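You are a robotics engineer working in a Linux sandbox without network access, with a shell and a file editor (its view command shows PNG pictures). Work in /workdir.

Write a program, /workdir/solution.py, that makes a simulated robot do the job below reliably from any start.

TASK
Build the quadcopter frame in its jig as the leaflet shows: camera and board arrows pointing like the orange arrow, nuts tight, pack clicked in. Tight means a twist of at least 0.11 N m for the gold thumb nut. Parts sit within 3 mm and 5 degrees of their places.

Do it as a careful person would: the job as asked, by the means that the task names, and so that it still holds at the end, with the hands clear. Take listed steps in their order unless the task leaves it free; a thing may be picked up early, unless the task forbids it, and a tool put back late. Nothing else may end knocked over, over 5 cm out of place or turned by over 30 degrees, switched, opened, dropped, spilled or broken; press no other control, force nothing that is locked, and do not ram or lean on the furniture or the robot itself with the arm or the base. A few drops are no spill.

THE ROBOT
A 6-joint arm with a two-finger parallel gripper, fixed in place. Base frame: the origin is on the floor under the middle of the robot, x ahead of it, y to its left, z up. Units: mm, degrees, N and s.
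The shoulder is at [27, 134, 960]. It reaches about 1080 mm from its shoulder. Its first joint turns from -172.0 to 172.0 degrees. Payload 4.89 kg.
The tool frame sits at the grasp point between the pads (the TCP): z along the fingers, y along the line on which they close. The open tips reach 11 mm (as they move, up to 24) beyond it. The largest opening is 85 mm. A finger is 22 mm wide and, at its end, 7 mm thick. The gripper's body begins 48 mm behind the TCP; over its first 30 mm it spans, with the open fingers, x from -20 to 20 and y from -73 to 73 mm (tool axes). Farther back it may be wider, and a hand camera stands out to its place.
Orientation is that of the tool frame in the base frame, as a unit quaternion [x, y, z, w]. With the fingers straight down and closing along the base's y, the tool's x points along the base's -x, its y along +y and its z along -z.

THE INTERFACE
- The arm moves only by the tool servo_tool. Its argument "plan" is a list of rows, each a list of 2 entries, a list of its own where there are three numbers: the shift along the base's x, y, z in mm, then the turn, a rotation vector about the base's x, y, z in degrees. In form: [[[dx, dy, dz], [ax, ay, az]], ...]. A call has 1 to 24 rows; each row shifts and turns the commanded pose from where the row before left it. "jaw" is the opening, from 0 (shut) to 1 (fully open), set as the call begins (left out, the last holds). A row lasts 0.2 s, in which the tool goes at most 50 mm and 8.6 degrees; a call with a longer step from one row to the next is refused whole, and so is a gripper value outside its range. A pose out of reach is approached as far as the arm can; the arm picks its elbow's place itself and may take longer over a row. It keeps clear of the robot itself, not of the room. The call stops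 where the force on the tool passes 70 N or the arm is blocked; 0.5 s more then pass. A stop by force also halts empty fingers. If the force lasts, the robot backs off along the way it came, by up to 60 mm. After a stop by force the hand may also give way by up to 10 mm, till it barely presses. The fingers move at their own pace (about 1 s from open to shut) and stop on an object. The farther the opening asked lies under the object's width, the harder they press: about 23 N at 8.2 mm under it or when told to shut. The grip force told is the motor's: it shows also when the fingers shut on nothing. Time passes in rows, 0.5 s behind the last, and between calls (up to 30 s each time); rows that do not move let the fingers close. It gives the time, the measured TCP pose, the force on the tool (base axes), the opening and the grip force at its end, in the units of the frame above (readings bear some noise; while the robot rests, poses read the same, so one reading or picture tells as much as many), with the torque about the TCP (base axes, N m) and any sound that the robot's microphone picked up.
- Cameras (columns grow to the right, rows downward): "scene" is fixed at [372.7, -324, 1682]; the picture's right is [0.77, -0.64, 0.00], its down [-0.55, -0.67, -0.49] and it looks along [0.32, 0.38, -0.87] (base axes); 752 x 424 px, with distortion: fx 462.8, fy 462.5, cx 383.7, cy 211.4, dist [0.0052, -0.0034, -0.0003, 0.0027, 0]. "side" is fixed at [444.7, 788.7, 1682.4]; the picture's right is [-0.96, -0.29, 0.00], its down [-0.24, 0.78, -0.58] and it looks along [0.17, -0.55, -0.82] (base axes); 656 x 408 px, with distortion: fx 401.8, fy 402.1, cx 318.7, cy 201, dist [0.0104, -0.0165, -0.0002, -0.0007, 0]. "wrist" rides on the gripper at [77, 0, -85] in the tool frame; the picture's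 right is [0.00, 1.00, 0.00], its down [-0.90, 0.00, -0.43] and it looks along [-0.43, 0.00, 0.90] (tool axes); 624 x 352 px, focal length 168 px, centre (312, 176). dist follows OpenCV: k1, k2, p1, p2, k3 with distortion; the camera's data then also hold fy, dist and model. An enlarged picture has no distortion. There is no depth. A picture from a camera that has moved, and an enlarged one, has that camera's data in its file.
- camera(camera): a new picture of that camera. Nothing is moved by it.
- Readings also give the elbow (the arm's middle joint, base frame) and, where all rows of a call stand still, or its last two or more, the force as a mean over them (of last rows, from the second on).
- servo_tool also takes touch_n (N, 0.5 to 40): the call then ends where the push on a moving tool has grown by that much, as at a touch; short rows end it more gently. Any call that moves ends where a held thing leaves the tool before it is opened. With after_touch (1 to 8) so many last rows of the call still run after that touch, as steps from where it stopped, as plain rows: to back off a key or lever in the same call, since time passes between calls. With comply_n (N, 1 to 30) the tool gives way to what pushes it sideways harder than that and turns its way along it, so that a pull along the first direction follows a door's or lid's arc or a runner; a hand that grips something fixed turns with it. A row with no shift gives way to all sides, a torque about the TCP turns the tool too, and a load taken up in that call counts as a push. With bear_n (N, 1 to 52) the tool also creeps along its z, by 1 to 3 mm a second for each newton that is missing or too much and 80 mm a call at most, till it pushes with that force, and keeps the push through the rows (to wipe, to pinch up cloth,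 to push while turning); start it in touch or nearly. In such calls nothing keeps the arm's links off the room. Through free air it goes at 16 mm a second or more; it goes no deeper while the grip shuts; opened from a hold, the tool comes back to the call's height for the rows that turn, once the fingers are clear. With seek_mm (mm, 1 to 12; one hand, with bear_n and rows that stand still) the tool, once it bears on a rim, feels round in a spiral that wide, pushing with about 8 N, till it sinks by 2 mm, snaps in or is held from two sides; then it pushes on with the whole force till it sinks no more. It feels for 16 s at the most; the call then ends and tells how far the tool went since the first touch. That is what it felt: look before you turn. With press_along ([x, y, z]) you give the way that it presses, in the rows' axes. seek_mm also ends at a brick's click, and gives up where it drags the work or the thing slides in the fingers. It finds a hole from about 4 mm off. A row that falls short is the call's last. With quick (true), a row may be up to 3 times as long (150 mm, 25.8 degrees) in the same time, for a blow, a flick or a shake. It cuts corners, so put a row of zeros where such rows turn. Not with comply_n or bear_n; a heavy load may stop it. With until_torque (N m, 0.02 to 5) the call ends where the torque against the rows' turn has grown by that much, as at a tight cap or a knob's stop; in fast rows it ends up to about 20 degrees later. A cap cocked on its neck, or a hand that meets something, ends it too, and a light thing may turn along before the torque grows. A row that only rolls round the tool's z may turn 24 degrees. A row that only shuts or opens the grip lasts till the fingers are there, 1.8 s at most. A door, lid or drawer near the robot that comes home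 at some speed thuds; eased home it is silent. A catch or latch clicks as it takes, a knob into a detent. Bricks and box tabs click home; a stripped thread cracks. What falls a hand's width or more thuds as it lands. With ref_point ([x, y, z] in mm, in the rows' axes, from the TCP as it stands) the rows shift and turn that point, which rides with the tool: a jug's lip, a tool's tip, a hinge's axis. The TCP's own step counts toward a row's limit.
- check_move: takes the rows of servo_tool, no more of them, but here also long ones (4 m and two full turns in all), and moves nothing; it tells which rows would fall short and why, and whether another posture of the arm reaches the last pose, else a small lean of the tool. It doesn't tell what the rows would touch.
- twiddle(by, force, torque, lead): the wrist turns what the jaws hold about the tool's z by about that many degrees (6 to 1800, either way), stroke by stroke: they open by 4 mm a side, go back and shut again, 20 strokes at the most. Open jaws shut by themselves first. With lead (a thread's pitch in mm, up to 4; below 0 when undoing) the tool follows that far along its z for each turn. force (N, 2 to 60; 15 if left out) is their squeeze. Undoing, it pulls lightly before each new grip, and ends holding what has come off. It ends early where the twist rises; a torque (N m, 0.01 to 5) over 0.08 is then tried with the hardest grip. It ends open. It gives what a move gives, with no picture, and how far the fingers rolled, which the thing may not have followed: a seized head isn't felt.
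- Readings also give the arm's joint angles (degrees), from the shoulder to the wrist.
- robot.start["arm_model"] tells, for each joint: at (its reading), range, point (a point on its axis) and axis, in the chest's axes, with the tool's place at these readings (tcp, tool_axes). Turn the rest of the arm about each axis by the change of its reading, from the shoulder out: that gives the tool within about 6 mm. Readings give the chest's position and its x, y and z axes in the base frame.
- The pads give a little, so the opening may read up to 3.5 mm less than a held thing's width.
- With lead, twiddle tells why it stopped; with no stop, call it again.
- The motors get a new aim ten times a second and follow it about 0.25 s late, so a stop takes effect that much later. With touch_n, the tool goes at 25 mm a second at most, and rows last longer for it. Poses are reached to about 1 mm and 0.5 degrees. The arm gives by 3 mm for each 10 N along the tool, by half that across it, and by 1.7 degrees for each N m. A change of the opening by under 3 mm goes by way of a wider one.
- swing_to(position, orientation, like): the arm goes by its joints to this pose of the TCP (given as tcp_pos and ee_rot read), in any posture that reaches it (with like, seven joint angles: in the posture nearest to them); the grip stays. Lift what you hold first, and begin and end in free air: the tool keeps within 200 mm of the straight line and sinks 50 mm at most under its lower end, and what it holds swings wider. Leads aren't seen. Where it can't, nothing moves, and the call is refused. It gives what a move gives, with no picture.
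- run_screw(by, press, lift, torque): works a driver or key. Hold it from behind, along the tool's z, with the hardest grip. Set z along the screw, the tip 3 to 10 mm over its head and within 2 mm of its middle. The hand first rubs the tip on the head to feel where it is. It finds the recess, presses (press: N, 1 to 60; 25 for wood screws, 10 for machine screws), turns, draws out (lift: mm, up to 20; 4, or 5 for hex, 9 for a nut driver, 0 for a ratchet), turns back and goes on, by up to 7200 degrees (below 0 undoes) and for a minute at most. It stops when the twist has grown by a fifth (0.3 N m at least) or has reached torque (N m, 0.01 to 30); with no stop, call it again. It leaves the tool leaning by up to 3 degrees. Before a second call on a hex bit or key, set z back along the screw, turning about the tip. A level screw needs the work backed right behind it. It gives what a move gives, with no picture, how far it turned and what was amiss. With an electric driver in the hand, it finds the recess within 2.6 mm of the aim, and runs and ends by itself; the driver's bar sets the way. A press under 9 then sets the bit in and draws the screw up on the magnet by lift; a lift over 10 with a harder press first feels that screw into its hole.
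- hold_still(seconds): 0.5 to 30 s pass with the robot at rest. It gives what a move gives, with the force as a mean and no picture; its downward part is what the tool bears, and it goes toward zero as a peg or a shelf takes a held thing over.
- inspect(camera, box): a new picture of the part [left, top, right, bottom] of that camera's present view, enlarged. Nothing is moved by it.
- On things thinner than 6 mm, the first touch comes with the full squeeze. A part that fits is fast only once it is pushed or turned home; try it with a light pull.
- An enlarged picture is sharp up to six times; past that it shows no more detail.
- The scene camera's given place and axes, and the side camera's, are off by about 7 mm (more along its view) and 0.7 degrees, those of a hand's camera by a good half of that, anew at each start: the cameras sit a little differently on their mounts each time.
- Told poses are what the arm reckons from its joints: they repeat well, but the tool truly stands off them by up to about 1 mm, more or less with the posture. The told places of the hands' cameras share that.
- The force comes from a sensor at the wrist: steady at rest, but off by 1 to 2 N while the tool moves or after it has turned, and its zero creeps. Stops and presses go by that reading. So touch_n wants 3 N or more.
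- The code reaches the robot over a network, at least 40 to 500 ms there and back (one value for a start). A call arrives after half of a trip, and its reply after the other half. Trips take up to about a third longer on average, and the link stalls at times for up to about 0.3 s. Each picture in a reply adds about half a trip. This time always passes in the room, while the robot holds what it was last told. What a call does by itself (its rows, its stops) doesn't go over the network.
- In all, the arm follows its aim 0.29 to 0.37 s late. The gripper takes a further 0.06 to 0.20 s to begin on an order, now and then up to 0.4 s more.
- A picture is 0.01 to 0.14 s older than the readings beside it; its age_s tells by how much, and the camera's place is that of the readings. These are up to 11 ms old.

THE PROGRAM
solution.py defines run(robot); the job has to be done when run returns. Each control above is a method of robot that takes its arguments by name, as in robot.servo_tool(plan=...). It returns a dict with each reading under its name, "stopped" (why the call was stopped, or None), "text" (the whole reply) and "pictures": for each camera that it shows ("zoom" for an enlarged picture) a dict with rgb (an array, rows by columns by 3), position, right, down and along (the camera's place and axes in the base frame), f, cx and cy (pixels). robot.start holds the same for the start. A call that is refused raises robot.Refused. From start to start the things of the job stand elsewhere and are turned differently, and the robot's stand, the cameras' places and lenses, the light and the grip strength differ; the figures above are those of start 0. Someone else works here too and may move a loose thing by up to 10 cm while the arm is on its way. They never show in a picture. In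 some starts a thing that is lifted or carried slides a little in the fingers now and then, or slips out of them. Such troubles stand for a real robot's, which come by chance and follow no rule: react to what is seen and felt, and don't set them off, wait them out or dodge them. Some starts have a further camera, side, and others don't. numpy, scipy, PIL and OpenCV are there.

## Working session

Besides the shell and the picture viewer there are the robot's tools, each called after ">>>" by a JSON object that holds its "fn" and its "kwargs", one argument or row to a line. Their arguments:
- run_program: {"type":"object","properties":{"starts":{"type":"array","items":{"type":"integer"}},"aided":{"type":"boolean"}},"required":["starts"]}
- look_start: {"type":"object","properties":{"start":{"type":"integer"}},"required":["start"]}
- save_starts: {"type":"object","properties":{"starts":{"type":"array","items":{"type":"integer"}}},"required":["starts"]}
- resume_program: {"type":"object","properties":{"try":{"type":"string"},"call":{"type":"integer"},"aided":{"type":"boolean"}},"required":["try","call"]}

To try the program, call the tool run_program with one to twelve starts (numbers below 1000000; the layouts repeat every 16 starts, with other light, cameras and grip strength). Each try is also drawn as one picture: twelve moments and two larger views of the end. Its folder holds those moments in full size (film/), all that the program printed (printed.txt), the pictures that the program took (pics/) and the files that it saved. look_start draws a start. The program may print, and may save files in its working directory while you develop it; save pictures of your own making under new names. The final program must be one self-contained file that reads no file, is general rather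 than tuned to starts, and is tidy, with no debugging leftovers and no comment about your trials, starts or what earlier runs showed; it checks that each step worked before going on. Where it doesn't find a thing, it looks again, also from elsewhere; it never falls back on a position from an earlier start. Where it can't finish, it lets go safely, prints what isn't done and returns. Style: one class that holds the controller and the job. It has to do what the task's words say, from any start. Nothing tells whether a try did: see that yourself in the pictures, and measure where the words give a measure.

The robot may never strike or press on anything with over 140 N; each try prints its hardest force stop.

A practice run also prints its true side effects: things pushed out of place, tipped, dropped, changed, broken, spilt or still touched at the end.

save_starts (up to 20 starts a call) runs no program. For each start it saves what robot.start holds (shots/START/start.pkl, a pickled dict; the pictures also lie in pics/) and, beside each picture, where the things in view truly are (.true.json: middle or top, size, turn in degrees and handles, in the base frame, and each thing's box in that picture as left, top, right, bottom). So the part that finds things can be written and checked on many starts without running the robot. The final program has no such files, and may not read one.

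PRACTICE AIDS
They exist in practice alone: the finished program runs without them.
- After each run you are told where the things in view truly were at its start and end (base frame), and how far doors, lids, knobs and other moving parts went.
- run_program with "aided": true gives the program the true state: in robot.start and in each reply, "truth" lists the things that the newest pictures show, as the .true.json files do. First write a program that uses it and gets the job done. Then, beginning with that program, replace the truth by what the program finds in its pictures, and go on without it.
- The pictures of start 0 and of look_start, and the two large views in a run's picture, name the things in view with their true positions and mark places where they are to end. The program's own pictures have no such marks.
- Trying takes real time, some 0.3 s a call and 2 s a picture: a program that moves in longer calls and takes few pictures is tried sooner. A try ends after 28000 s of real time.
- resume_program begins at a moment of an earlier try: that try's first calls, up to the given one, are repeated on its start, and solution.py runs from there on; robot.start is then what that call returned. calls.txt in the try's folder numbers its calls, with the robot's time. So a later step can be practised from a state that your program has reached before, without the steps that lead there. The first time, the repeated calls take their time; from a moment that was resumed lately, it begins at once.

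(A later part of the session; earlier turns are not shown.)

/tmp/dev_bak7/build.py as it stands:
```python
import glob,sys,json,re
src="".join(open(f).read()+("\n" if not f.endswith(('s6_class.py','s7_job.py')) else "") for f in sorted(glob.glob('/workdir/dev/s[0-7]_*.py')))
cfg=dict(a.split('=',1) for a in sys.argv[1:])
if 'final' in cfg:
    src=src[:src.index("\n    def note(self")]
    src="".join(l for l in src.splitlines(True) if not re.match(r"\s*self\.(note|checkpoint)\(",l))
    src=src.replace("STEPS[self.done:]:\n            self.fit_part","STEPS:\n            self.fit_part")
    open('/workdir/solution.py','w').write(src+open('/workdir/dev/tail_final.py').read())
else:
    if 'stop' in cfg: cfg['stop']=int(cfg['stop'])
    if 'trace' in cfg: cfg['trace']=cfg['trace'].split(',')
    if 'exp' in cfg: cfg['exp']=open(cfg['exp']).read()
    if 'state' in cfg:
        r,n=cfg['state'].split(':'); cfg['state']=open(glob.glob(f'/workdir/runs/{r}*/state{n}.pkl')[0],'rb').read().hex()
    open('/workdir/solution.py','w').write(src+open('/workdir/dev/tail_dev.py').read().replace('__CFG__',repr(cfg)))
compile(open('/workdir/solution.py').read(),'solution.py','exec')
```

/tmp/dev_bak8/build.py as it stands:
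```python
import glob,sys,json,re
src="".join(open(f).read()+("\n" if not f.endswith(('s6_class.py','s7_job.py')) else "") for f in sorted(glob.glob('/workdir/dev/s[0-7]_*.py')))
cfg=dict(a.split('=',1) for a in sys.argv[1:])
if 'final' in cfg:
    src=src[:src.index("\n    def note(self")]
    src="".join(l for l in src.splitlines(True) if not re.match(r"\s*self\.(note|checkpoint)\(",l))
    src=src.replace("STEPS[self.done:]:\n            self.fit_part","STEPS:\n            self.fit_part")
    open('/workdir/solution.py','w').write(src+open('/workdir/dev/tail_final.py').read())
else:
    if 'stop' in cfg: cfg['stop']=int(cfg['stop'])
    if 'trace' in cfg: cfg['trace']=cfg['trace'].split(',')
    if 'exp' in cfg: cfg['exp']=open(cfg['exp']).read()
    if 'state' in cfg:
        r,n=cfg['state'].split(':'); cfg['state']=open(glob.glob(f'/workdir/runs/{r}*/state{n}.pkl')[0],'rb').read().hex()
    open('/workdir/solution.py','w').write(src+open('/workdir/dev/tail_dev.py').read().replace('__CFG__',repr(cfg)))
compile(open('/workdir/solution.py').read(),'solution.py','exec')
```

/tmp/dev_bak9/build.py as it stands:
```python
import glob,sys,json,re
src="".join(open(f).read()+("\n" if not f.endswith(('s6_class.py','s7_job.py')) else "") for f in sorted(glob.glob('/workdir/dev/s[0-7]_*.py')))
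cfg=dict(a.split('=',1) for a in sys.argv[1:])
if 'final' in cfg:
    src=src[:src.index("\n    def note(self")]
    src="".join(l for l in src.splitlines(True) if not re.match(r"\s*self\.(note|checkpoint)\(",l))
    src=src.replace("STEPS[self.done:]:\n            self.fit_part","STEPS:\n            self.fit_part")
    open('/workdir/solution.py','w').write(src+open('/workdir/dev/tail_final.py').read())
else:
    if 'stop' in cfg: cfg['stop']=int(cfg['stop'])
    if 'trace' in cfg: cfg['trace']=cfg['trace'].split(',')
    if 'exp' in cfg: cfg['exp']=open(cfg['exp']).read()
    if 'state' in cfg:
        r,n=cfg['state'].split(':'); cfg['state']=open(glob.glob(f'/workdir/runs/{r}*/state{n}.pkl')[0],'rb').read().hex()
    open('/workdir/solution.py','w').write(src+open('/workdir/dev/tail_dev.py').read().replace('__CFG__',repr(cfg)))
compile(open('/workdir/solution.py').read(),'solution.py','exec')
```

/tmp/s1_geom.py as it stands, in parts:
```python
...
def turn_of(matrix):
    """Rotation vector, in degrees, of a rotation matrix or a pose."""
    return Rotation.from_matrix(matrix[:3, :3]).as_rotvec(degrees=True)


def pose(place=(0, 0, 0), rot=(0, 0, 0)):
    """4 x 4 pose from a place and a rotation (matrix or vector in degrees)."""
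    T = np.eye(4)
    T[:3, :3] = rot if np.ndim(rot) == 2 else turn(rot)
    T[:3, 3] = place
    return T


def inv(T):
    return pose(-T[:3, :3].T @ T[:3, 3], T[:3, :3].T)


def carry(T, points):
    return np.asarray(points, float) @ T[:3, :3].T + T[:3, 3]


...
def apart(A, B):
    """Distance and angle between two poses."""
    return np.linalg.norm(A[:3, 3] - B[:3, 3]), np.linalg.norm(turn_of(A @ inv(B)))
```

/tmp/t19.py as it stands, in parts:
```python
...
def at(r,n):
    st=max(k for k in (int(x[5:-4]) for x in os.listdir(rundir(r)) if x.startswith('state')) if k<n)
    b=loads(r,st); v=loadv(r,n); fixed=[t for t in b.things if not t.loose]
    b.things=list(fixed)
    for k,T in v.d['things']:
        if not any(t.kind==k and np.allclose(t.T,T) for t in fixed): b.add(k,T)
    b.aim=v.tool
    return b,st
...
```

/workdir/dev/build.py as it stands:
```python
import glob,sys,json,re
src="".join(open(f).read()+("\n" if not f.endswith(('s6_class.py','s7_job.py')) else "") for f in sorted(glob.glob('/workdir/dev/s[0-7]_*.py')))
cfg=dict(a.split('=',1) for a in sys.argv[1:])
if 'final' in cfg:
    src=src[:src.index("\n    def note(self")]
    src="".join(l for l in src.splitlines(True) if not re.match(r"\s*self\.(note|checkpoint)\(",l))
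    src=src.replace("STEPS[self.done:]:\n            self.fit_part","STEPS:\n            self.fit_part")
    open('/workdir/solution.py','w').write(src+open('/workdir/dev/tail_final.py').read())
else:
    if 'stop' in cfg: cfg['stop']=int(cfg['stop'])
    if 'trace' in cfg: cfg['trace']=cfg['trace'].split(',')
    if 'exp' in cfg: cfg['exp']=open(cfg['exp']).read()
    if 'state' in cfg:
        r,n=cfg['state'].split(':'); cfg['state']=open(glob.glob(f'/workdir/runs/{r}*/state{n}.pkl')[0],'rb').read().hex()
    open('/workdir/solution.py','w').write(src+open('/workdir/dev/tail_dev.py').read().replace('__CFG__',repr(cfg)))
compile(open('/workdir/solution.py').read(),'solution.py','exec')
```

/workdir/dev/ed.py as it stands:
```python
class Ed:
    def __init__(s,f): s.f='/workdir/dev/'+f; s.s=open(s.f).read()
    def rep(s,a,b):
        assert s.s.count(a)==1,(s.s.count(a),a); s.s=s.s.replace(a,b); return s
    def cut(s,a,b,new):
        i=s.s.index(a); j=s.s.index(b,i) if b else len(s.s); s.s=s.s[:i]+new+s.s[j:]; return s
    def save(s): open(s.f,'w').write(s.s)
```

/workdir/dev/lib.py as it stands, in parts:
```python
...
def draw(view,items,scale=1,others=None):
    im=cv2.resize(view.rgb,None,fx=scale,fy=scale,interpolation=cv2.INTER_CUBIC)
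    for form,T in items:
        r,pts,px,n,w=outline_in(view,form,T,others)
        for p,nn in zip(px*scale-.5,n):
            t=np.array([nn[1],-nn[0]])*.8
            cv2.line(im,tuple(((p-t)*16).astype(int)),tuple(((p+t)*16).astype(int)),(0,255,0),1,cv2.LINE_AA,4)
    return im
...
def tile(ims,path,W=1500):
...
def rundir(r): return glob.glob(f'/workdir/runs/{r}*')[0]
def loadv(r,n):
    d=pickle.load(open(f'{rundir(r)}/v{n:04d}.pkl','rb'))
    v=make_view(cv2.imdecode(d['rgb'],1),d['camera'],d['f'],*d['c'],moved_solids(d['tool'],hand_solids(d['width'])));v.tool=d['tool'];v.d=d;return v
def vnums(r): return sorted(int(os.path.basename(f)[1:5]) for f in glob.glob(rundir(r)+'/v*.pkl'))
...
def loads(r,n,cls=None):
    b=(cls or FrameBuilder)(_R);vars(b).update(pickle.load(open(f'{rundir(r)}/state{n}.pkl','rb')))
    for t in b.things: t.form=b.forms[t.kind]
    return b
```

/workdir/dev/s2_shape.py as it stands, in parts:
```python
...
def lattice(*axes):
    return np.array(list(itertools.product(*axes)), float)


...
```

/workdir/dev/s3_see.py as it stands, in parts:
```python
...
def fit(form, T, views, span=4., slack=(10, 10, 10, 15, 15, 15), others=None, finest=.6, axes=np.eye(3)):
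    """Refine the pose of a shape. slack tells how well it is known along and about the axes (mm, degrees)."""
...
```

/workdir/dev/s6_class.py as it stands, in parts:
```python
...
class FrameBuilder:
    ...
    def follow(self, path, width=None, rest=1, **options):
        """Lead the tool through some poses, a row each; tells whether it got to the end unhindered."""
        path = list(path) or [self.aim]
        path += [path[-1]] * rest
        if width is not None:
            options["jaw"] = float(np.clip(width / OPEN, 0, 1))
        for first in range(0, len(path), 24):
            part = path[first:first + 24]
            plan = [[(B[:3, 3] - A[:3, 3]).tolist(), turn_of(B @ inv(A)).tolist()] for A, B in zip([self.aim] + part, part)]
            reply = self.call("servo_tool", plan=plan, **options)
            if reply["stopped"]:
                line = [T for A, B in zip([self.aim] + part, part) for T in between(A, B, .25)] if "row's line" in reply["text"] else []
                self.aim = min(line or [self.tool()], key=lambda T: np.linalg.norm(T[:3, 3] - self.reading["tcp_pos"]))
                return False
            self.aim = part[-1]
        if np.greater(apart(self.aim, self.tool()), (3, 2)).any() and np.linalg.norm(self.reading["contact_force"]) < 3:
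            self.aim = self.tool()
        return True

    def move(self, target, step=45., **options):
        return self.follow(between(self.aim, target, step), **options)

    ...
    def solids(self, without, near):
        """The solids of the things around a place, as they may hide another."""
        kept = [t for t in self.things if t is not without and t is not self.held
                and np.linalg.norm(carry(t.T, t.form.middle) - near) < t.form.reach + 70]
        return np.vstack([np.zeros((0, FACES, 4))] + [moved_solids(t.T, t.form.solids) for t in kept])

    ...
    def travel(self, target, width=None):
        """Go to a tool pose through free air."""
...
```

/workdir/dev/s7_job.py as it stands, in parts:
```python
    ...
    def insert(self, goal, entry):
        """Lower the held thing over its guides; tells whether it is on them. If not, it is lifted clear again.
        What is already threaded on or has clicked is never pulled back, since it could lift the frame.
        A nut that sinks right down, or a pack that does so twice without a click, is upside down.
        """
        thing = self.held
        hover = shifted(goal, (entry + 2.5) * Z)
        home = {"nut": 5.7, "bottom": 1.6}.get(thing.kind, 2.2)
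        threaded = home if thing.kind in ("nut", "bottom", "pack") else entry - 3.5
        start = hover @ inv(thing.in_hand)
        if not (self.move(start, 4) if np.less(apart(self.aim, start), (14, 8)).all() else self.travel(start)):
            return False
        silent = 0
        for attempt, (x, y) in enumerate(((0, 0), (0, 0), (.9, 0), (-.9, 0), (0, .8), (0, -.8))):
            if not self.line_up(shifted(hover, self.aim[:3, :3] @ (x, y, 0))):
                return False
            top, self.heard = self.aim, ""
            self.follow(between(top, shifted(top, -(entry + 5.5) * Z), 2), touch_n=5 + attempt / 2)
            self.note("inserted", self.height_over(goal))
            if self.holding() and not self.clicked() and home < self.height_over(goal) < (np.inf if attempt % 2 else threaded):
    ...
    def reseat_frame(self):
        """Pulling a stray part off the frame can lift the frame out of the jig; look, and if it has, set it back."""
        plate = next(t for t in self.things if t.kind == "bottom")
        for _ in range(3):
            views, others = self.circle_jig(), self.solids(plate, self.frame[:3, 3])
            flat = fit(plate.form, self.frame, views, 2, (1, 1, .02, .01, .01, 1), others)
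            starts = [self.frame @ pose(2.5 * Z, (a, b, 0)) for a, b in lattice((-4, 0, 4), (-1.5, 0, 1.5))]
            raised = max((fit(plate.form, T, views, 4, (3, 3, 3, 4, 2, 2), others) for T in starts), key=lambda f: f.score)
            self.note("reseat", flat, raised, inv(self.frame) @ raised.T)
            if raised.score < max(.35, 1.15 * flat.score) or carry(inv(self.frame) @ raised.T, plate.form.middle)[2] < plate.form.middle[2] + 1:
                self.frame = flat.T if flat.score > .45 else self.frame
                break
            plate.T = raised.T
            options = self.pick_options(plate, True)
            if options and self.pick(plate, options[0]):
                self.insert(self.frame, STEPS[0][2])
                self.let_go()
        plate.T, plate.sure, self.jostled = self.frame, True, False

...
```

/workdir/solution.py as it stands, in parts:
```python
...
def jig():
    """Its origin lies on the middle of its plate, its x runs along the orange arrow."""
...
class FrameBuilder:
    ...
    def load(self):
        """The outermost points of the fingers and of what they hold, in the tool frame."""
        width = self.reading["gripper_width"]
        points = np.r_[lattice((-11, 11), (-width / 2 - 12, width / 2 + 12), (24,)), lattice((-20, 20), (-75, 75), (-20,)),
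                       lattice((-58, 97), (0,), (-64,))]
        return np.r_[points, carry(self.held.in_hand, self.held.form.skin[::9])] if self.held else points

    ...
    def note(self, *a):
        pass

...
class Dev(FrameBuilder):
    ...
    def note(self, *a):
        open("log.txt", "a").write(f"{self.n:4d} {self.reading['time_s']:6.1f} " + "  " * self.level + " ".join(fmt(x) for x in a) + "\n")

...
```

```bash
cd /workdir/dev; cut -c1-260 /workdir/runs/036_start408/log.txt | grep -v "best_fit\|loose_ones\|plan_parking" | sed 's/M \[[^]]*\]//; s/servo_tool//' | tr -s ' ' | awk '$1>50' | head -60
```

```text
 51 526.4 examine <arm [824.6 88.2 758.6] yaw 56 tilt 133> [[791.72 46.69 865.64] [-155.9 -90. -0. ]] -> True <arm [825. 88.5 758.1] yaw 55 tilt 135>
 58 550.0 see_held -> <..> [[71.57 5.82 11.81] [ 12.8 -88.5 150.3]]
 58 550.0 pick <arm [825. 88.5 758.1] yaw 55 tilt 135> <plan w4.997303962276508 at[61. 25. -8.] pitchIMPROVISED d2.5 gap7 c5.0> -> True
 60 556.6 * {'touch_n': 3.5} z782.40 F [0. 0.8 0.4] w 5.20 | stopped in row 4: TOUCH
 62 560.0 set_down [[598.63 242. 745.26] [80.3 65.8 66.3]] -> None
 62 560.0 park <arm [825. 88.5 758.1] yaw 55 tilt 135> -> None
 74 587.5 reseat <fit 0.16 m0.00 seen4447 [[795.12 50.26 755.15] [ -0.1 0.1 -89.9]]> <fit 0.29 m0.00 seen4643 [[797.06 50.98 761.34] [ -1.2 1.3 -91.3]]> [[-0.63 2.79 6.2 ] [-1.4 0. -1.1]]
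 79 599.3 examine <arm [917.2 377. 763.7] yaw 63 tilt 5> [[904.36 351.68 772.69] [-90.2 148.9 8.5]] -> True <arm [917.4 376.9 762.5] yaw 62 tilt 4>
 85 611.2 see_held -> <..> [[36.52 0.89 18.32] [ 1.3 -168.3 -0.1]]
 85 611.2 pick <arm [917.4 376.9 762.5] yaw 62 tilt 4> <plan w15.6 at[32. 0. 26.] pitch12 d0.3 gap7 c4.1> -> True
 87 616.9 see_held -> <..> [[36.67 0.77 17.74] [ 1. -167.8 0. ]]
 87 616.9 line up [[0.26 0.42 1.8 ] [0.1 0.4 0.3]]
 89 619.6 see_held -> <..> [[36.83 0.56 14.71] [ 0.6 -164.6 -0.5]]
 89 619.6 line up [[-0.55 -0.58 3.28] [-0.5 3.2 -0. ]]
 91 622.3 see_held -> <..> [[35.93 0.66 12.5 ] [ 1.3 -162.8 -0.9]]
 91 622.3 line up [[-0.34 0.02 2.47] [-0.2 1.9 -0.5]]
 92 625.4 * {'touch_n': 5.0} z811.70 F [ 1.1 0.5 -0.5] w 16.10 | stopped in row 7: TOUCH
 92 625.4 inserted 29.68
 94 627.2 see_held -> <..> [[38.3 0.54 0.16] [ 0.3 -148.4 -1.2]]
 94 627.2 line up [[-5.7 -0.3 11.15] [-0.5 16.2 0.2]]
 94 627.2 insert [[794.26 50.37 758.15] [ 0.2 0.1 134.7]] 33 -> False
 97 640.9 * {'touch_n': 3.5} z791.10 F [ 0. 0. -1.2] w 16.10 | stopped in row 4: TOUCH
 99 644.5 set_down [[644.61 535.29 774.48] [ 14.4 11.8 -104.5]] -> None
 99 644.5 put_aside -> None
 107 656.4 examine <arm [626.1 467.2 780.6] yaw -105 tilt 16> [[633.51 493.72 796.31] [-134.1 -102.5 -18.5]] -> True <arm [625.5 471.3 758.7] yaw -105 tilt 0>
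 113 667.9 see_held -> <..> [[35.87 0.45 24.92] [ -0.4 179.6 -0.1]]
 113 667.9 pick <arm [625.5 471.3 758.7] yaw -105 tilt 0> <plan w15.6 at[37. 0. 27.] pitch0 d2.2 gap7 c1.0> -> True
 116 678.6 see_held -> <..> [[36.21 0.44 23.48] [ 0.4 -179.1 0. ]]
 116 678.6 line up [[-0.05 -0.97 2.34] [ 0.1 1.4 -0.1]]
 118 681.3 see_held -> <..> [[36.55 0.42 21.62] [ 0.3 -177.3 -0. ]]
 118 681.3 line up [[-0.08 -0.45 2.92] [-0.2 1.9 -0.1]]
 120 684.0 see_held -> <..> [[36.31 0.52 17.39] [ 0.5 -171.3 0.2]]
 120 684.0 line up [[0.13 0.21 3.64] [0.2 5.9 0.3]]
 121 687.0 * {'touch_n': 5.0} z810.80 F [ 0. -0.8 1. ] w 16.10 | stopped in row 6: TOUCH
 121 687.0 inserted 26.37
 122 697.5 * {'bear_n': 8, 'press_along': [0, 0, -1], 'seek_mm': 2} z787.20 F [-1.6 -0.4 3.3] w 16.10 | mean force: [-0.8, 0.27, 5.58] / the tool went since the first touch: [1.3, -2.6, -23.3] / stopped in row 8: it sank 
 122 697.5 sought 7.27
 122 697.5 insert [[794.26 50.37 758.15] [ 0.2 0.1 134.7]] 33 -> True
 126 702.0 in place <fit 0.59 m0.00 seen420 [[794.14 50.8 761.47] [ -1.8 0.2 135.8]]> [[ 0.4 -0.22 3.32] [-0.5 1.5 1.1]]
 126 702.0 fit_part arm [[0. 0. 3.] [ -0. -0. -135.]] 33 -> None
 126 702.0 CHECKPOINT 126 done 4 cpu 19
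 135 722.6 examine <arm [625.4 307.2 756.4] yaw 84 tilt 96> [[609.32 293.56 781.01] [-127.9 -115. -0.5]] -> True <arm [631.9 318.9 750.1] yaw 85 tilt 93>
 141 737.6 see_held -> <..> [[ 14.57 -110.09 28.71] [-96.7 -96.6 46.9]]
 141 737.6 pick <arm [631.9 318.9 750.1] yaw 85 tilt 93> <plan w28.6 at[110. 19. 29.] pitch52.5 d5.0 gap7 c4.1> -> True
 143 746.1 * {'touch_n': 3.5} z773.90 F [1. 0.8 1.7] w 30.10 | stopped in row 7: TOUCH
 145 749.4 set_down [[621.08 287.75 740.55] [10.5 8.5 89.4]] -> None
 145 749.4 park <arm [631.9 318.9 750.1] yaw 85 tilt 93> -> None
 149 757.6 examine <arm [625.6 355.2 761.2] yaw 90 tilt 12> [[627.02 331.15 767.98] [ 121.2 -121.7 -14.2]] -> True <arm [622.8 355.9 759.2] yaw 88 tilt 0>
 155 768.4 see_held -> <..> [[36.92 0.27 24.96] [ 0.2 179.7 -0.1]]
 155 768.4 pick <arm [622.8 355.9 759.2] yaw 88 tilt 0> <plan w15.6 at[37. 0. 27.] pitch0 d2.2 gap7 c0.9> -> True
 158 778.8 see_held -> <..> [[37.04 0.21 24.84] [ 0.2 179.8 -0.2]]
 158 778.8 line up [[ 1.02 -0.15 -0.79] [ 0.1 -0.1 0.4]]
 160 781.5 see_held -> <..> [[37.08 0.2 24.77] [ 0.2 179.9 -0.2]]
 160 781.5 line up [[0.54 0.09 0.85] [ 0.1 0. -0.1]]
 161 786.7 * {'touch_n': 5.0} z790.00 F [ 0.5 -0.2 -0.5] w 16.10 | stopped in row 18: TOUCH
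 161 786.7 inserted 7.10
 162 791.3 * {'bear_n': 8, 'press_along': [0, 0, -1], 'seek_mm': 2} z783.80 F [ 0. -1.2 1.4] w 16.10 | mean force: [-0.65, -1.2, 6.47] / the tool went since the first touch: [-1.2, 1.2, -5.5] / stopped in row 8: it sank 
 162 791.3 sought 1.18
 162 791.3 insert [[794.26 50.37 758.15] [ -0.2 0.1 -135.3]] 33 -> True
 166 796.5 in place <fit 0.65 m0.00 seen437 [[794.11 51.03 760.23] [ 0.7 0.1 -136.2]]> [[-0.36 -0.58 2.09] [ 0.3 0.7 -1. ]]
```

```bash
cd /workdir/dev; cat > /tmp/t40.py <<'E'
exec(open('/tmp/t19.py').read().split('if __name__')[0])
r='036_start408'
b,_=at(r,74);V=[loadv(r,n) for n in range(64,75,2)]
plate=[t for t in b.things if t.kind=='bottom'][0];others=b.solids(plate,b.frame[:3,3])
t0=time.process_time()
starts=[b.frame@pose((x,y,z),(a,0,0)) for x,y,z,a in lattice((-3,3),(-8,0,8),(3,7),(-4,4))]
F=[fit(plate.form,T,V[::2],6,(6,6,4,5,3,4),others,1.5) for T in starts]
F.sort(key=lambda f:-f.score)
for f in F[:5]: print(round(f.score,2),(inv(b.frame)@f.T)[:3,3],turn_of(inv(b.frame)@f.T))
f=fit(plate.form,F[0].T,V,3,(6,6,4,5,3,4),others);print(round(f.score,2),(inv(b.frame)@f.T)[:3,3],turn_of(inv(b.frame)@f.T),time.process_time()-t0)
tile([cv2.resize(draw(v,[(plate.form,f.T)]),None,fx=.8,fy=.8,interpolation=cv2.INTER_AREA) for v in V],'/tmp/a.png',1500)
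E
timeout 120 python /tmp/t40.py; grep -n "reseat\|fit_part\|in place" /workdir/runs/036_start408/log.txt | cut -c1-230 | head -12
```

```text
0.67 [-0.76  5.68  5.88] [-0.98 -0.05 -3.45]
0.67 [-0.76  5.69  5.87] [-0.98 -0.06 -3.45]
0.67 [-0.77  5.68  5.88] [-0.99 -0.06 -3.45]
0.67 [-0.77  5.69  5.87] [-0.98 -0.06 -3.45]
0.66 [-0.77  5.7   5.85] [-0.86 -0.06 -3.46]
0.67 [-0.74  5.76  5.77] [-0.98 -0.05 -3.42] 1.055712147
13:  74  587.5   reseat <fit 0.16 m0.00 seen4447 [[795.12  50.26 755.15] [ -0.1   0.1 -89.9]]> <fit 0.29 m0.00 seen4643 [[797.06  50.98 761.34] [ -1.2   1.3 -91.3]]> [[-0.63  2.79  6.2 ] [-1.4  0.  -1.1]]
50: 126  702.0   in place <fit 0.59 m0.00 seen420 [[794.14  50.8  761.47] [ -1.8   0.2 135.8]]> [[ 0.4  -0.22  3.32] [-0.5  1.5  1.1]]
51: 126  702.0 fit_part arm [[0. 0. 3.] [  -0.   -0. -135.]] 33 -> None
77: 166  796.5   in place <fit 0.65 m0.00 seen437 [[794.11  51.03 760.23] [   0.7    0.1 -136.2]]> [[-0.36 -0.58  2.09] [ 0.3  0.7 -1. ]]
78: 166  796.5 fit_part arm [[0. 0. 3.] [  0.   0. -45.]] 33 -> None
597: 706 2144.3   reseat <fit 0.11 m0.00 seen4326 [[795.22  50.98 755.15] [ -0.1   0.1 -90.6]]> <fit 0.17 m0.00 seen4495 [[795.79  49.98 758.47] [  1.   -0.8 -90.2]]> [[0.38 1.53 3.32] [1.3 0.1 0.1]]
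765:    self.fit_part(kind, seat, entry)
769:  File "solution.py", line 1864, in fit_part
```

View /tmp/a.png

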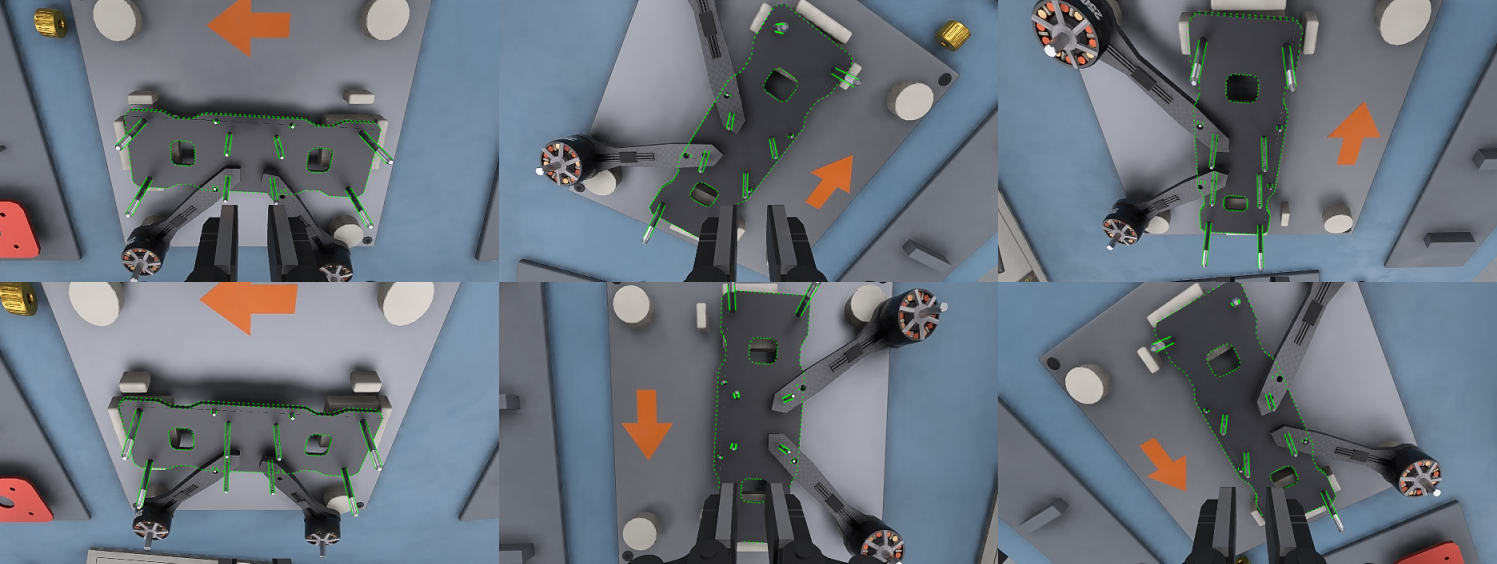

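```bash
cd /workdir/dev; cat > /tmp/e46.py <<'E'
import sys; sys.path.insert(0,'/workdir/dev')
from ed import Ed
e=Ed('s7_job.py')
e.rep('''        if not (self.move(start, 4) if np.less(apart(self.aim, start), (14, 8)).all() else self.travel(start)):
''','''        if not (self.travel(start) if thing.loose else self.move(start, 4, touch_n=12)):
''')
e.rep('''            starts = [self.frame @ pose(2.5 * Z, (a, b, 0)) for a, b in lattice((-4, 0, 4), (-1.5, 0, 1.5))]
            raised = max((fit(plate.form, T, views, 4, (3, 3, 3, 4, 2, 2), others) for T in starts), key=lambda f: f.score)
''','''            starts = [self.frame @ pose(s[:3], s[3] * X) for s in lattice((-3, 3), (-16, -8, 0, 8, 16), (3, 7), (-4, 4))]
            rough = max((fit(plate.form, T, views[::2], 6, (6, 6, 4, 5, 3, 4), others, 1.5) for T in starts), key=lambda f: f.score)
            raised = fit(plate.form, rough.T, views, 3, (6, 6, 4, 5, 3, 4), others)
''')
e.rep('''            if raised.score < max(.35, 1.15 * flat.score) or carry(inv(self.frame) @ raised.T, plate.form.middle)[2] < plate.form.middle[2] + 1:
''','''            if raised.score < max(.35, 1.15 * flat.score) or raised.T[2, 3] < self.frame[2, 3] + 1:
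''')
e.save()
E
python /tmp/e46.py; R=/workdir/runs/036_start408; head -2 $R/calls.txt; grep -n "560.0 s" $R/calls.txt
cat > /tmp/t41.py <<'E'
exec(open('/tmp/t19.py').read().split('if __name__')[0])
r='036_start408';b,_=at(r,64);b.n=62;b.level=0;b.jostled=True
state={k:v for k,v in vars(b).items() if k not in ('robot','forms','grips','reading')}
for x in b.things: x.form=None
pickle.dump(state,open(rundir(r)+'/state62.pkl','wb'))
E
python /tmp/t41.py; printf 'b.aim = b.tool()\nb.reseat_frame()\n' > /tmp/exp1.py; python build.py tight=0 state=036_start408:62 exp=/tmp/exp1.py
```

```text
1 2.0 s servo_tool
2 4.1 s servo_tool
268:268 560.0 s servo_tool
```

>>> {"fn": "resume_program", "kwargs": {
  "try": "036_start408",
  "call": 268
}}

```text
start 408: the program ran to its end; ended at 661 s after 39 calls; force stops 0; side effects: none; picture: runs/037_start408/film.png
truly, at the start (base frame, mm): studded bottom plate middle [591.0, 204.0, 775.0], turned -90.0 degrees; motor arm middle [918.0, 377.0, 763.0], turned 63.0 degrees; motor arm middle [767.0, 57.0, 765.0], turned -64.0 degrees; motor arm middle [799.0, 350.0, 775.0], turned 50.0 degrees; motor arm middle [771.0, 230.0, 766.0], turned -163.0 degrees; red clamp plate middle [865.0, -152.0, 759.0], turned -90.0 degrees; blue speed controller middle [865.0, -245.0, 759.0], turned 0.0 degrees; green flight controller middle [865.0, -328.0, 759.0], turned 90.0 degrees; purple video board middle [785.0, -328.0, 759.0], turned -90.0 degrees; orange camera mount middle [836.0, -439.0, 756.0], turned 42.0 degrees; blue aerial mount middle [786.0, -200.0, 755.0], turned 167.0 degrees; clip plate middle [608.0, -184.0, 759.0], turned 70.0 degrees; gold thumb nut middle [838.0, 33.0, 751.0], turned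 112.0 degrees; gold thumb nut middle [712.0, -122.0, 751.0], turned -131.0 degrees; gold thumb nut middle [719.0, -71.0, 747.0], turned -6.0 degrees; gold thumb nut middle [1004.0, -201.0, 745.0], turned 163.0 degrees
truly, at the end (base frame, mm): studded bottom plate middle [795.0, 50.0, 779.0], turned -90.0 degrees; motor arm middle [918.0, 377.0, 763.0], turned 63.0 degrees; motor arm middle [844.0, 96.0, 778.0], turned 43.0 degrees; motor arm middle [843.0, 3.0, 778.0], turned -44.0 degrees; motor arm middle [633.0, 318.0, 751.0], turned 86.0 degrees; red clamp plate middle [865.0, -152.0, 759.0], turned -90.0 degrees; blue speed controller middle [865.0, -245.0, 759.0], turned 0.0 degrees; green flight controller middle [865.0, -328.0, 759.0], turned 90.0 degrees; purple video board middle [785.0, -328.0, 759.0], turned -90.0 degrees; orange camera mount middle [836.0, -439.0, 756.0], turned 42.0 degrees; blue aerial mount middle [786.0, -200.0, 755.0], turned 167.0 degrees; clip plate middle [608.0, -184.0, 759.0], turned 70.0 degrees; gold thumb nut middle [661.0, 258.0, 745.0], turned 69.0 degrees; gold thumb nut middle [712.0, -122.0, 751.0], turned -131.0 degrees; gold thumb nut middle [719.0, -71.0, 747.0], turned -6.0 degrees; gold thumb nut middle [1004.0, -201.0, 745.0], turned 163.0 degrees
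done 3 calls 101 time 660.8 cpu 5.806816724
```

```bash
cd /workdir/dev; cut -c1-260 /workdir/runs/037_start408/log.txt | sed 's/M \[[^]]*\]//; s/servo_tool//' | tr -s ' ' | head -50
```

```text
 74 588.2 reseat <fit 0.16 m0.00 seen4451 [[794.86 50.6 755.15] [ -0.1 0.1 -90.1]]> <fit 0.69 m0.00 seen4412 [[800. 51.02 761. ] [ -1.1 1. -93.7]]> [[-0.68 5.73 5.87] [-1.2 -0. -3.4]]
 80 601.6 see_held -> <..> [[-0.02 0.37 16.12] [ 0.2 -179.9 0.3]]
 80 601.6 pick <bottom [800.5 51. 783.5] yaw -94 tilt 1> <plan w56 at[ 0. 0. 21.] pitch0 d5.0 gap7 c0.5> -> True
 82 604.5 see_held -> <..> [[-0.02 0.3 16.24] [ -0.2 179.9 -0.2]]
 82 604.5 line up [[-0.03 -0.29 -0.23] [-0.3 -0.1 0. ]]
 83 607.2 * {'touch_n': 5.0} z776.20 F [ 0.7 0.5 -0.2] w 56.00 | stopped in row 5: TOUCH
 83 607.2 inserted 4.81
 85 608.8 see_held -> <..> [[-0.08 0.31 16.28] [ -0.1 179.9 -0.3]]
 85 608.8 line up [[-0.17 -0.1 0.34] [-0.2 -0.2 0. ]]
 86 611.4 * {'touch_n': 5.5} z776.60 F [ 0.2 0.3 -1. ] w 56.00 | stopped in row 4: TOUCH
 86 611.4 inserted 5.17
 87 629.6 * {'bear_n': 8, 'press_along': [0, 0, -1], 'seek_mm': 2} z772.00 F [5.5 1.2 7.1] w 56.00 | mean force: [0.88, 0.42, 5.66] / the tool went since the first touch: [0.1, -0.5, -0.2]
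 87 629.6 sought 0.57
 87 629.6 insert [[794.25 50.37 755.15] [ -0.1 0.1 -90.3]] 5.50 -> True
 101 660.8 reseat <fit 0.63 m0.00 seen4649 [[794.25 50.1 755.16] [ -0.1 0.1 -90.6]]> <fit 0.65 m0.00 seen4668 [[794.21 49.97 755.68] [ -0.1 -0.1 -90.6]]> [[ 0.4 -0.04 0.54] [ 0.2 -0.1 -0.3]]
```

```bash
cd /workdir/dev; python build.py final=1; cp /workdir/solution.py final_v3.py; rm -rf /tmp/dev_bak10; mkdir /tmp/dev_bak10; cp *.py par.json /tmp/dev_bak10; grep -c "note(" /workdir/solution.py; python -m pyflakes /workdir/solution.py 2>&1 | head -5
cat > /tmp/t42.py <<'E'
exec(open('/tmp/t19.py').read().split('if __name__')[0])
t00=time.time();cnt=0
for d in sorted(glob.glob('/workdir/runs/033*')+glob.glob('/workdir/runs/02[89]*')):
    r=os.path.basename(d)
    if r.endswith('315') or not os.path.exists(d+'/log.txt'): continue
    N=vnums(r);D={}
    sts=sorted(int(x[5:-4]) for x in os.listdir(d) if x.startswith('state'))
    if len(sts)<3: continue
    last=loads(r,sts[1]);J=last.jig[:3,3]
    Z0=[]
    for n in N:
        if n<=sts[1]: continue
        c=pickle.load(open(f'{d}/v{n:04d}.pkl','rb'))['camera'][:3,3]
        Z0.append((n,abs(c[2]-J[2]-205)<4 and np.linalg.norm(c[:2]-J[:2])<190))
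    k=0
    while k+6<=len(Z0):
        if all(ok for _,ok in Z0[k:k+6]):
            V=[loadv(r,n) for n,_ in Z0[k:k+6]];b,_=at(r,Z0[k][0]);k+=6
            plate=[t for t in b.things if t.kind=='bottom'][0];others=b.solids(plate,b.frame[:3,3])
            flat=fit(plate.form,b.frame,V,2,(1,1,.02,.01,.01,1),others)
            starts=[b.frame@pose(s[:3],s[3]*X) for s in lattice((-3,3),(-16,-8,0,8,16),(3,7),(-4,4))]
            rough=max((fit(plate.form,T,V[::2],6,(6,6,4,5,3,4),others,1.5) for T in starts),key=lambda f:f.score)
            raised=fit(plate.form,rough.T,V,3,(6,6,4,5,3,4),others)
            alarm=not(raised.score<max(.35,1.15*flat.score) or raised.T[2,3]<b.frame[2,3]+1)
            print(r[-3:],'done',b.done,'flat %.2f moved %.2f/%.2f raised %.2f dz %.1f'%(flat.score,*apart(flat.T,b.frame),raised.score,raised.T[2,3]-b.frame[2,3]),'ALARM'*alarm,flush=True)
        else: k+=1
    if time.time()-t00>70: break
E
timeout 100 python /tmp/t42.py
```

```text
0
python3.13: No module named pyflakes
274 done 5 flat 0.54 moved 0.32/0.01 raised 0.54 dz 0.2 
299 done 8 flat 0.58 moved 0.23/0.01 raised 0.58 dz 0.1 
299 done 8 flat 0.58 moved 0.14/0.03 raised 0.58 dz 0.2 
```

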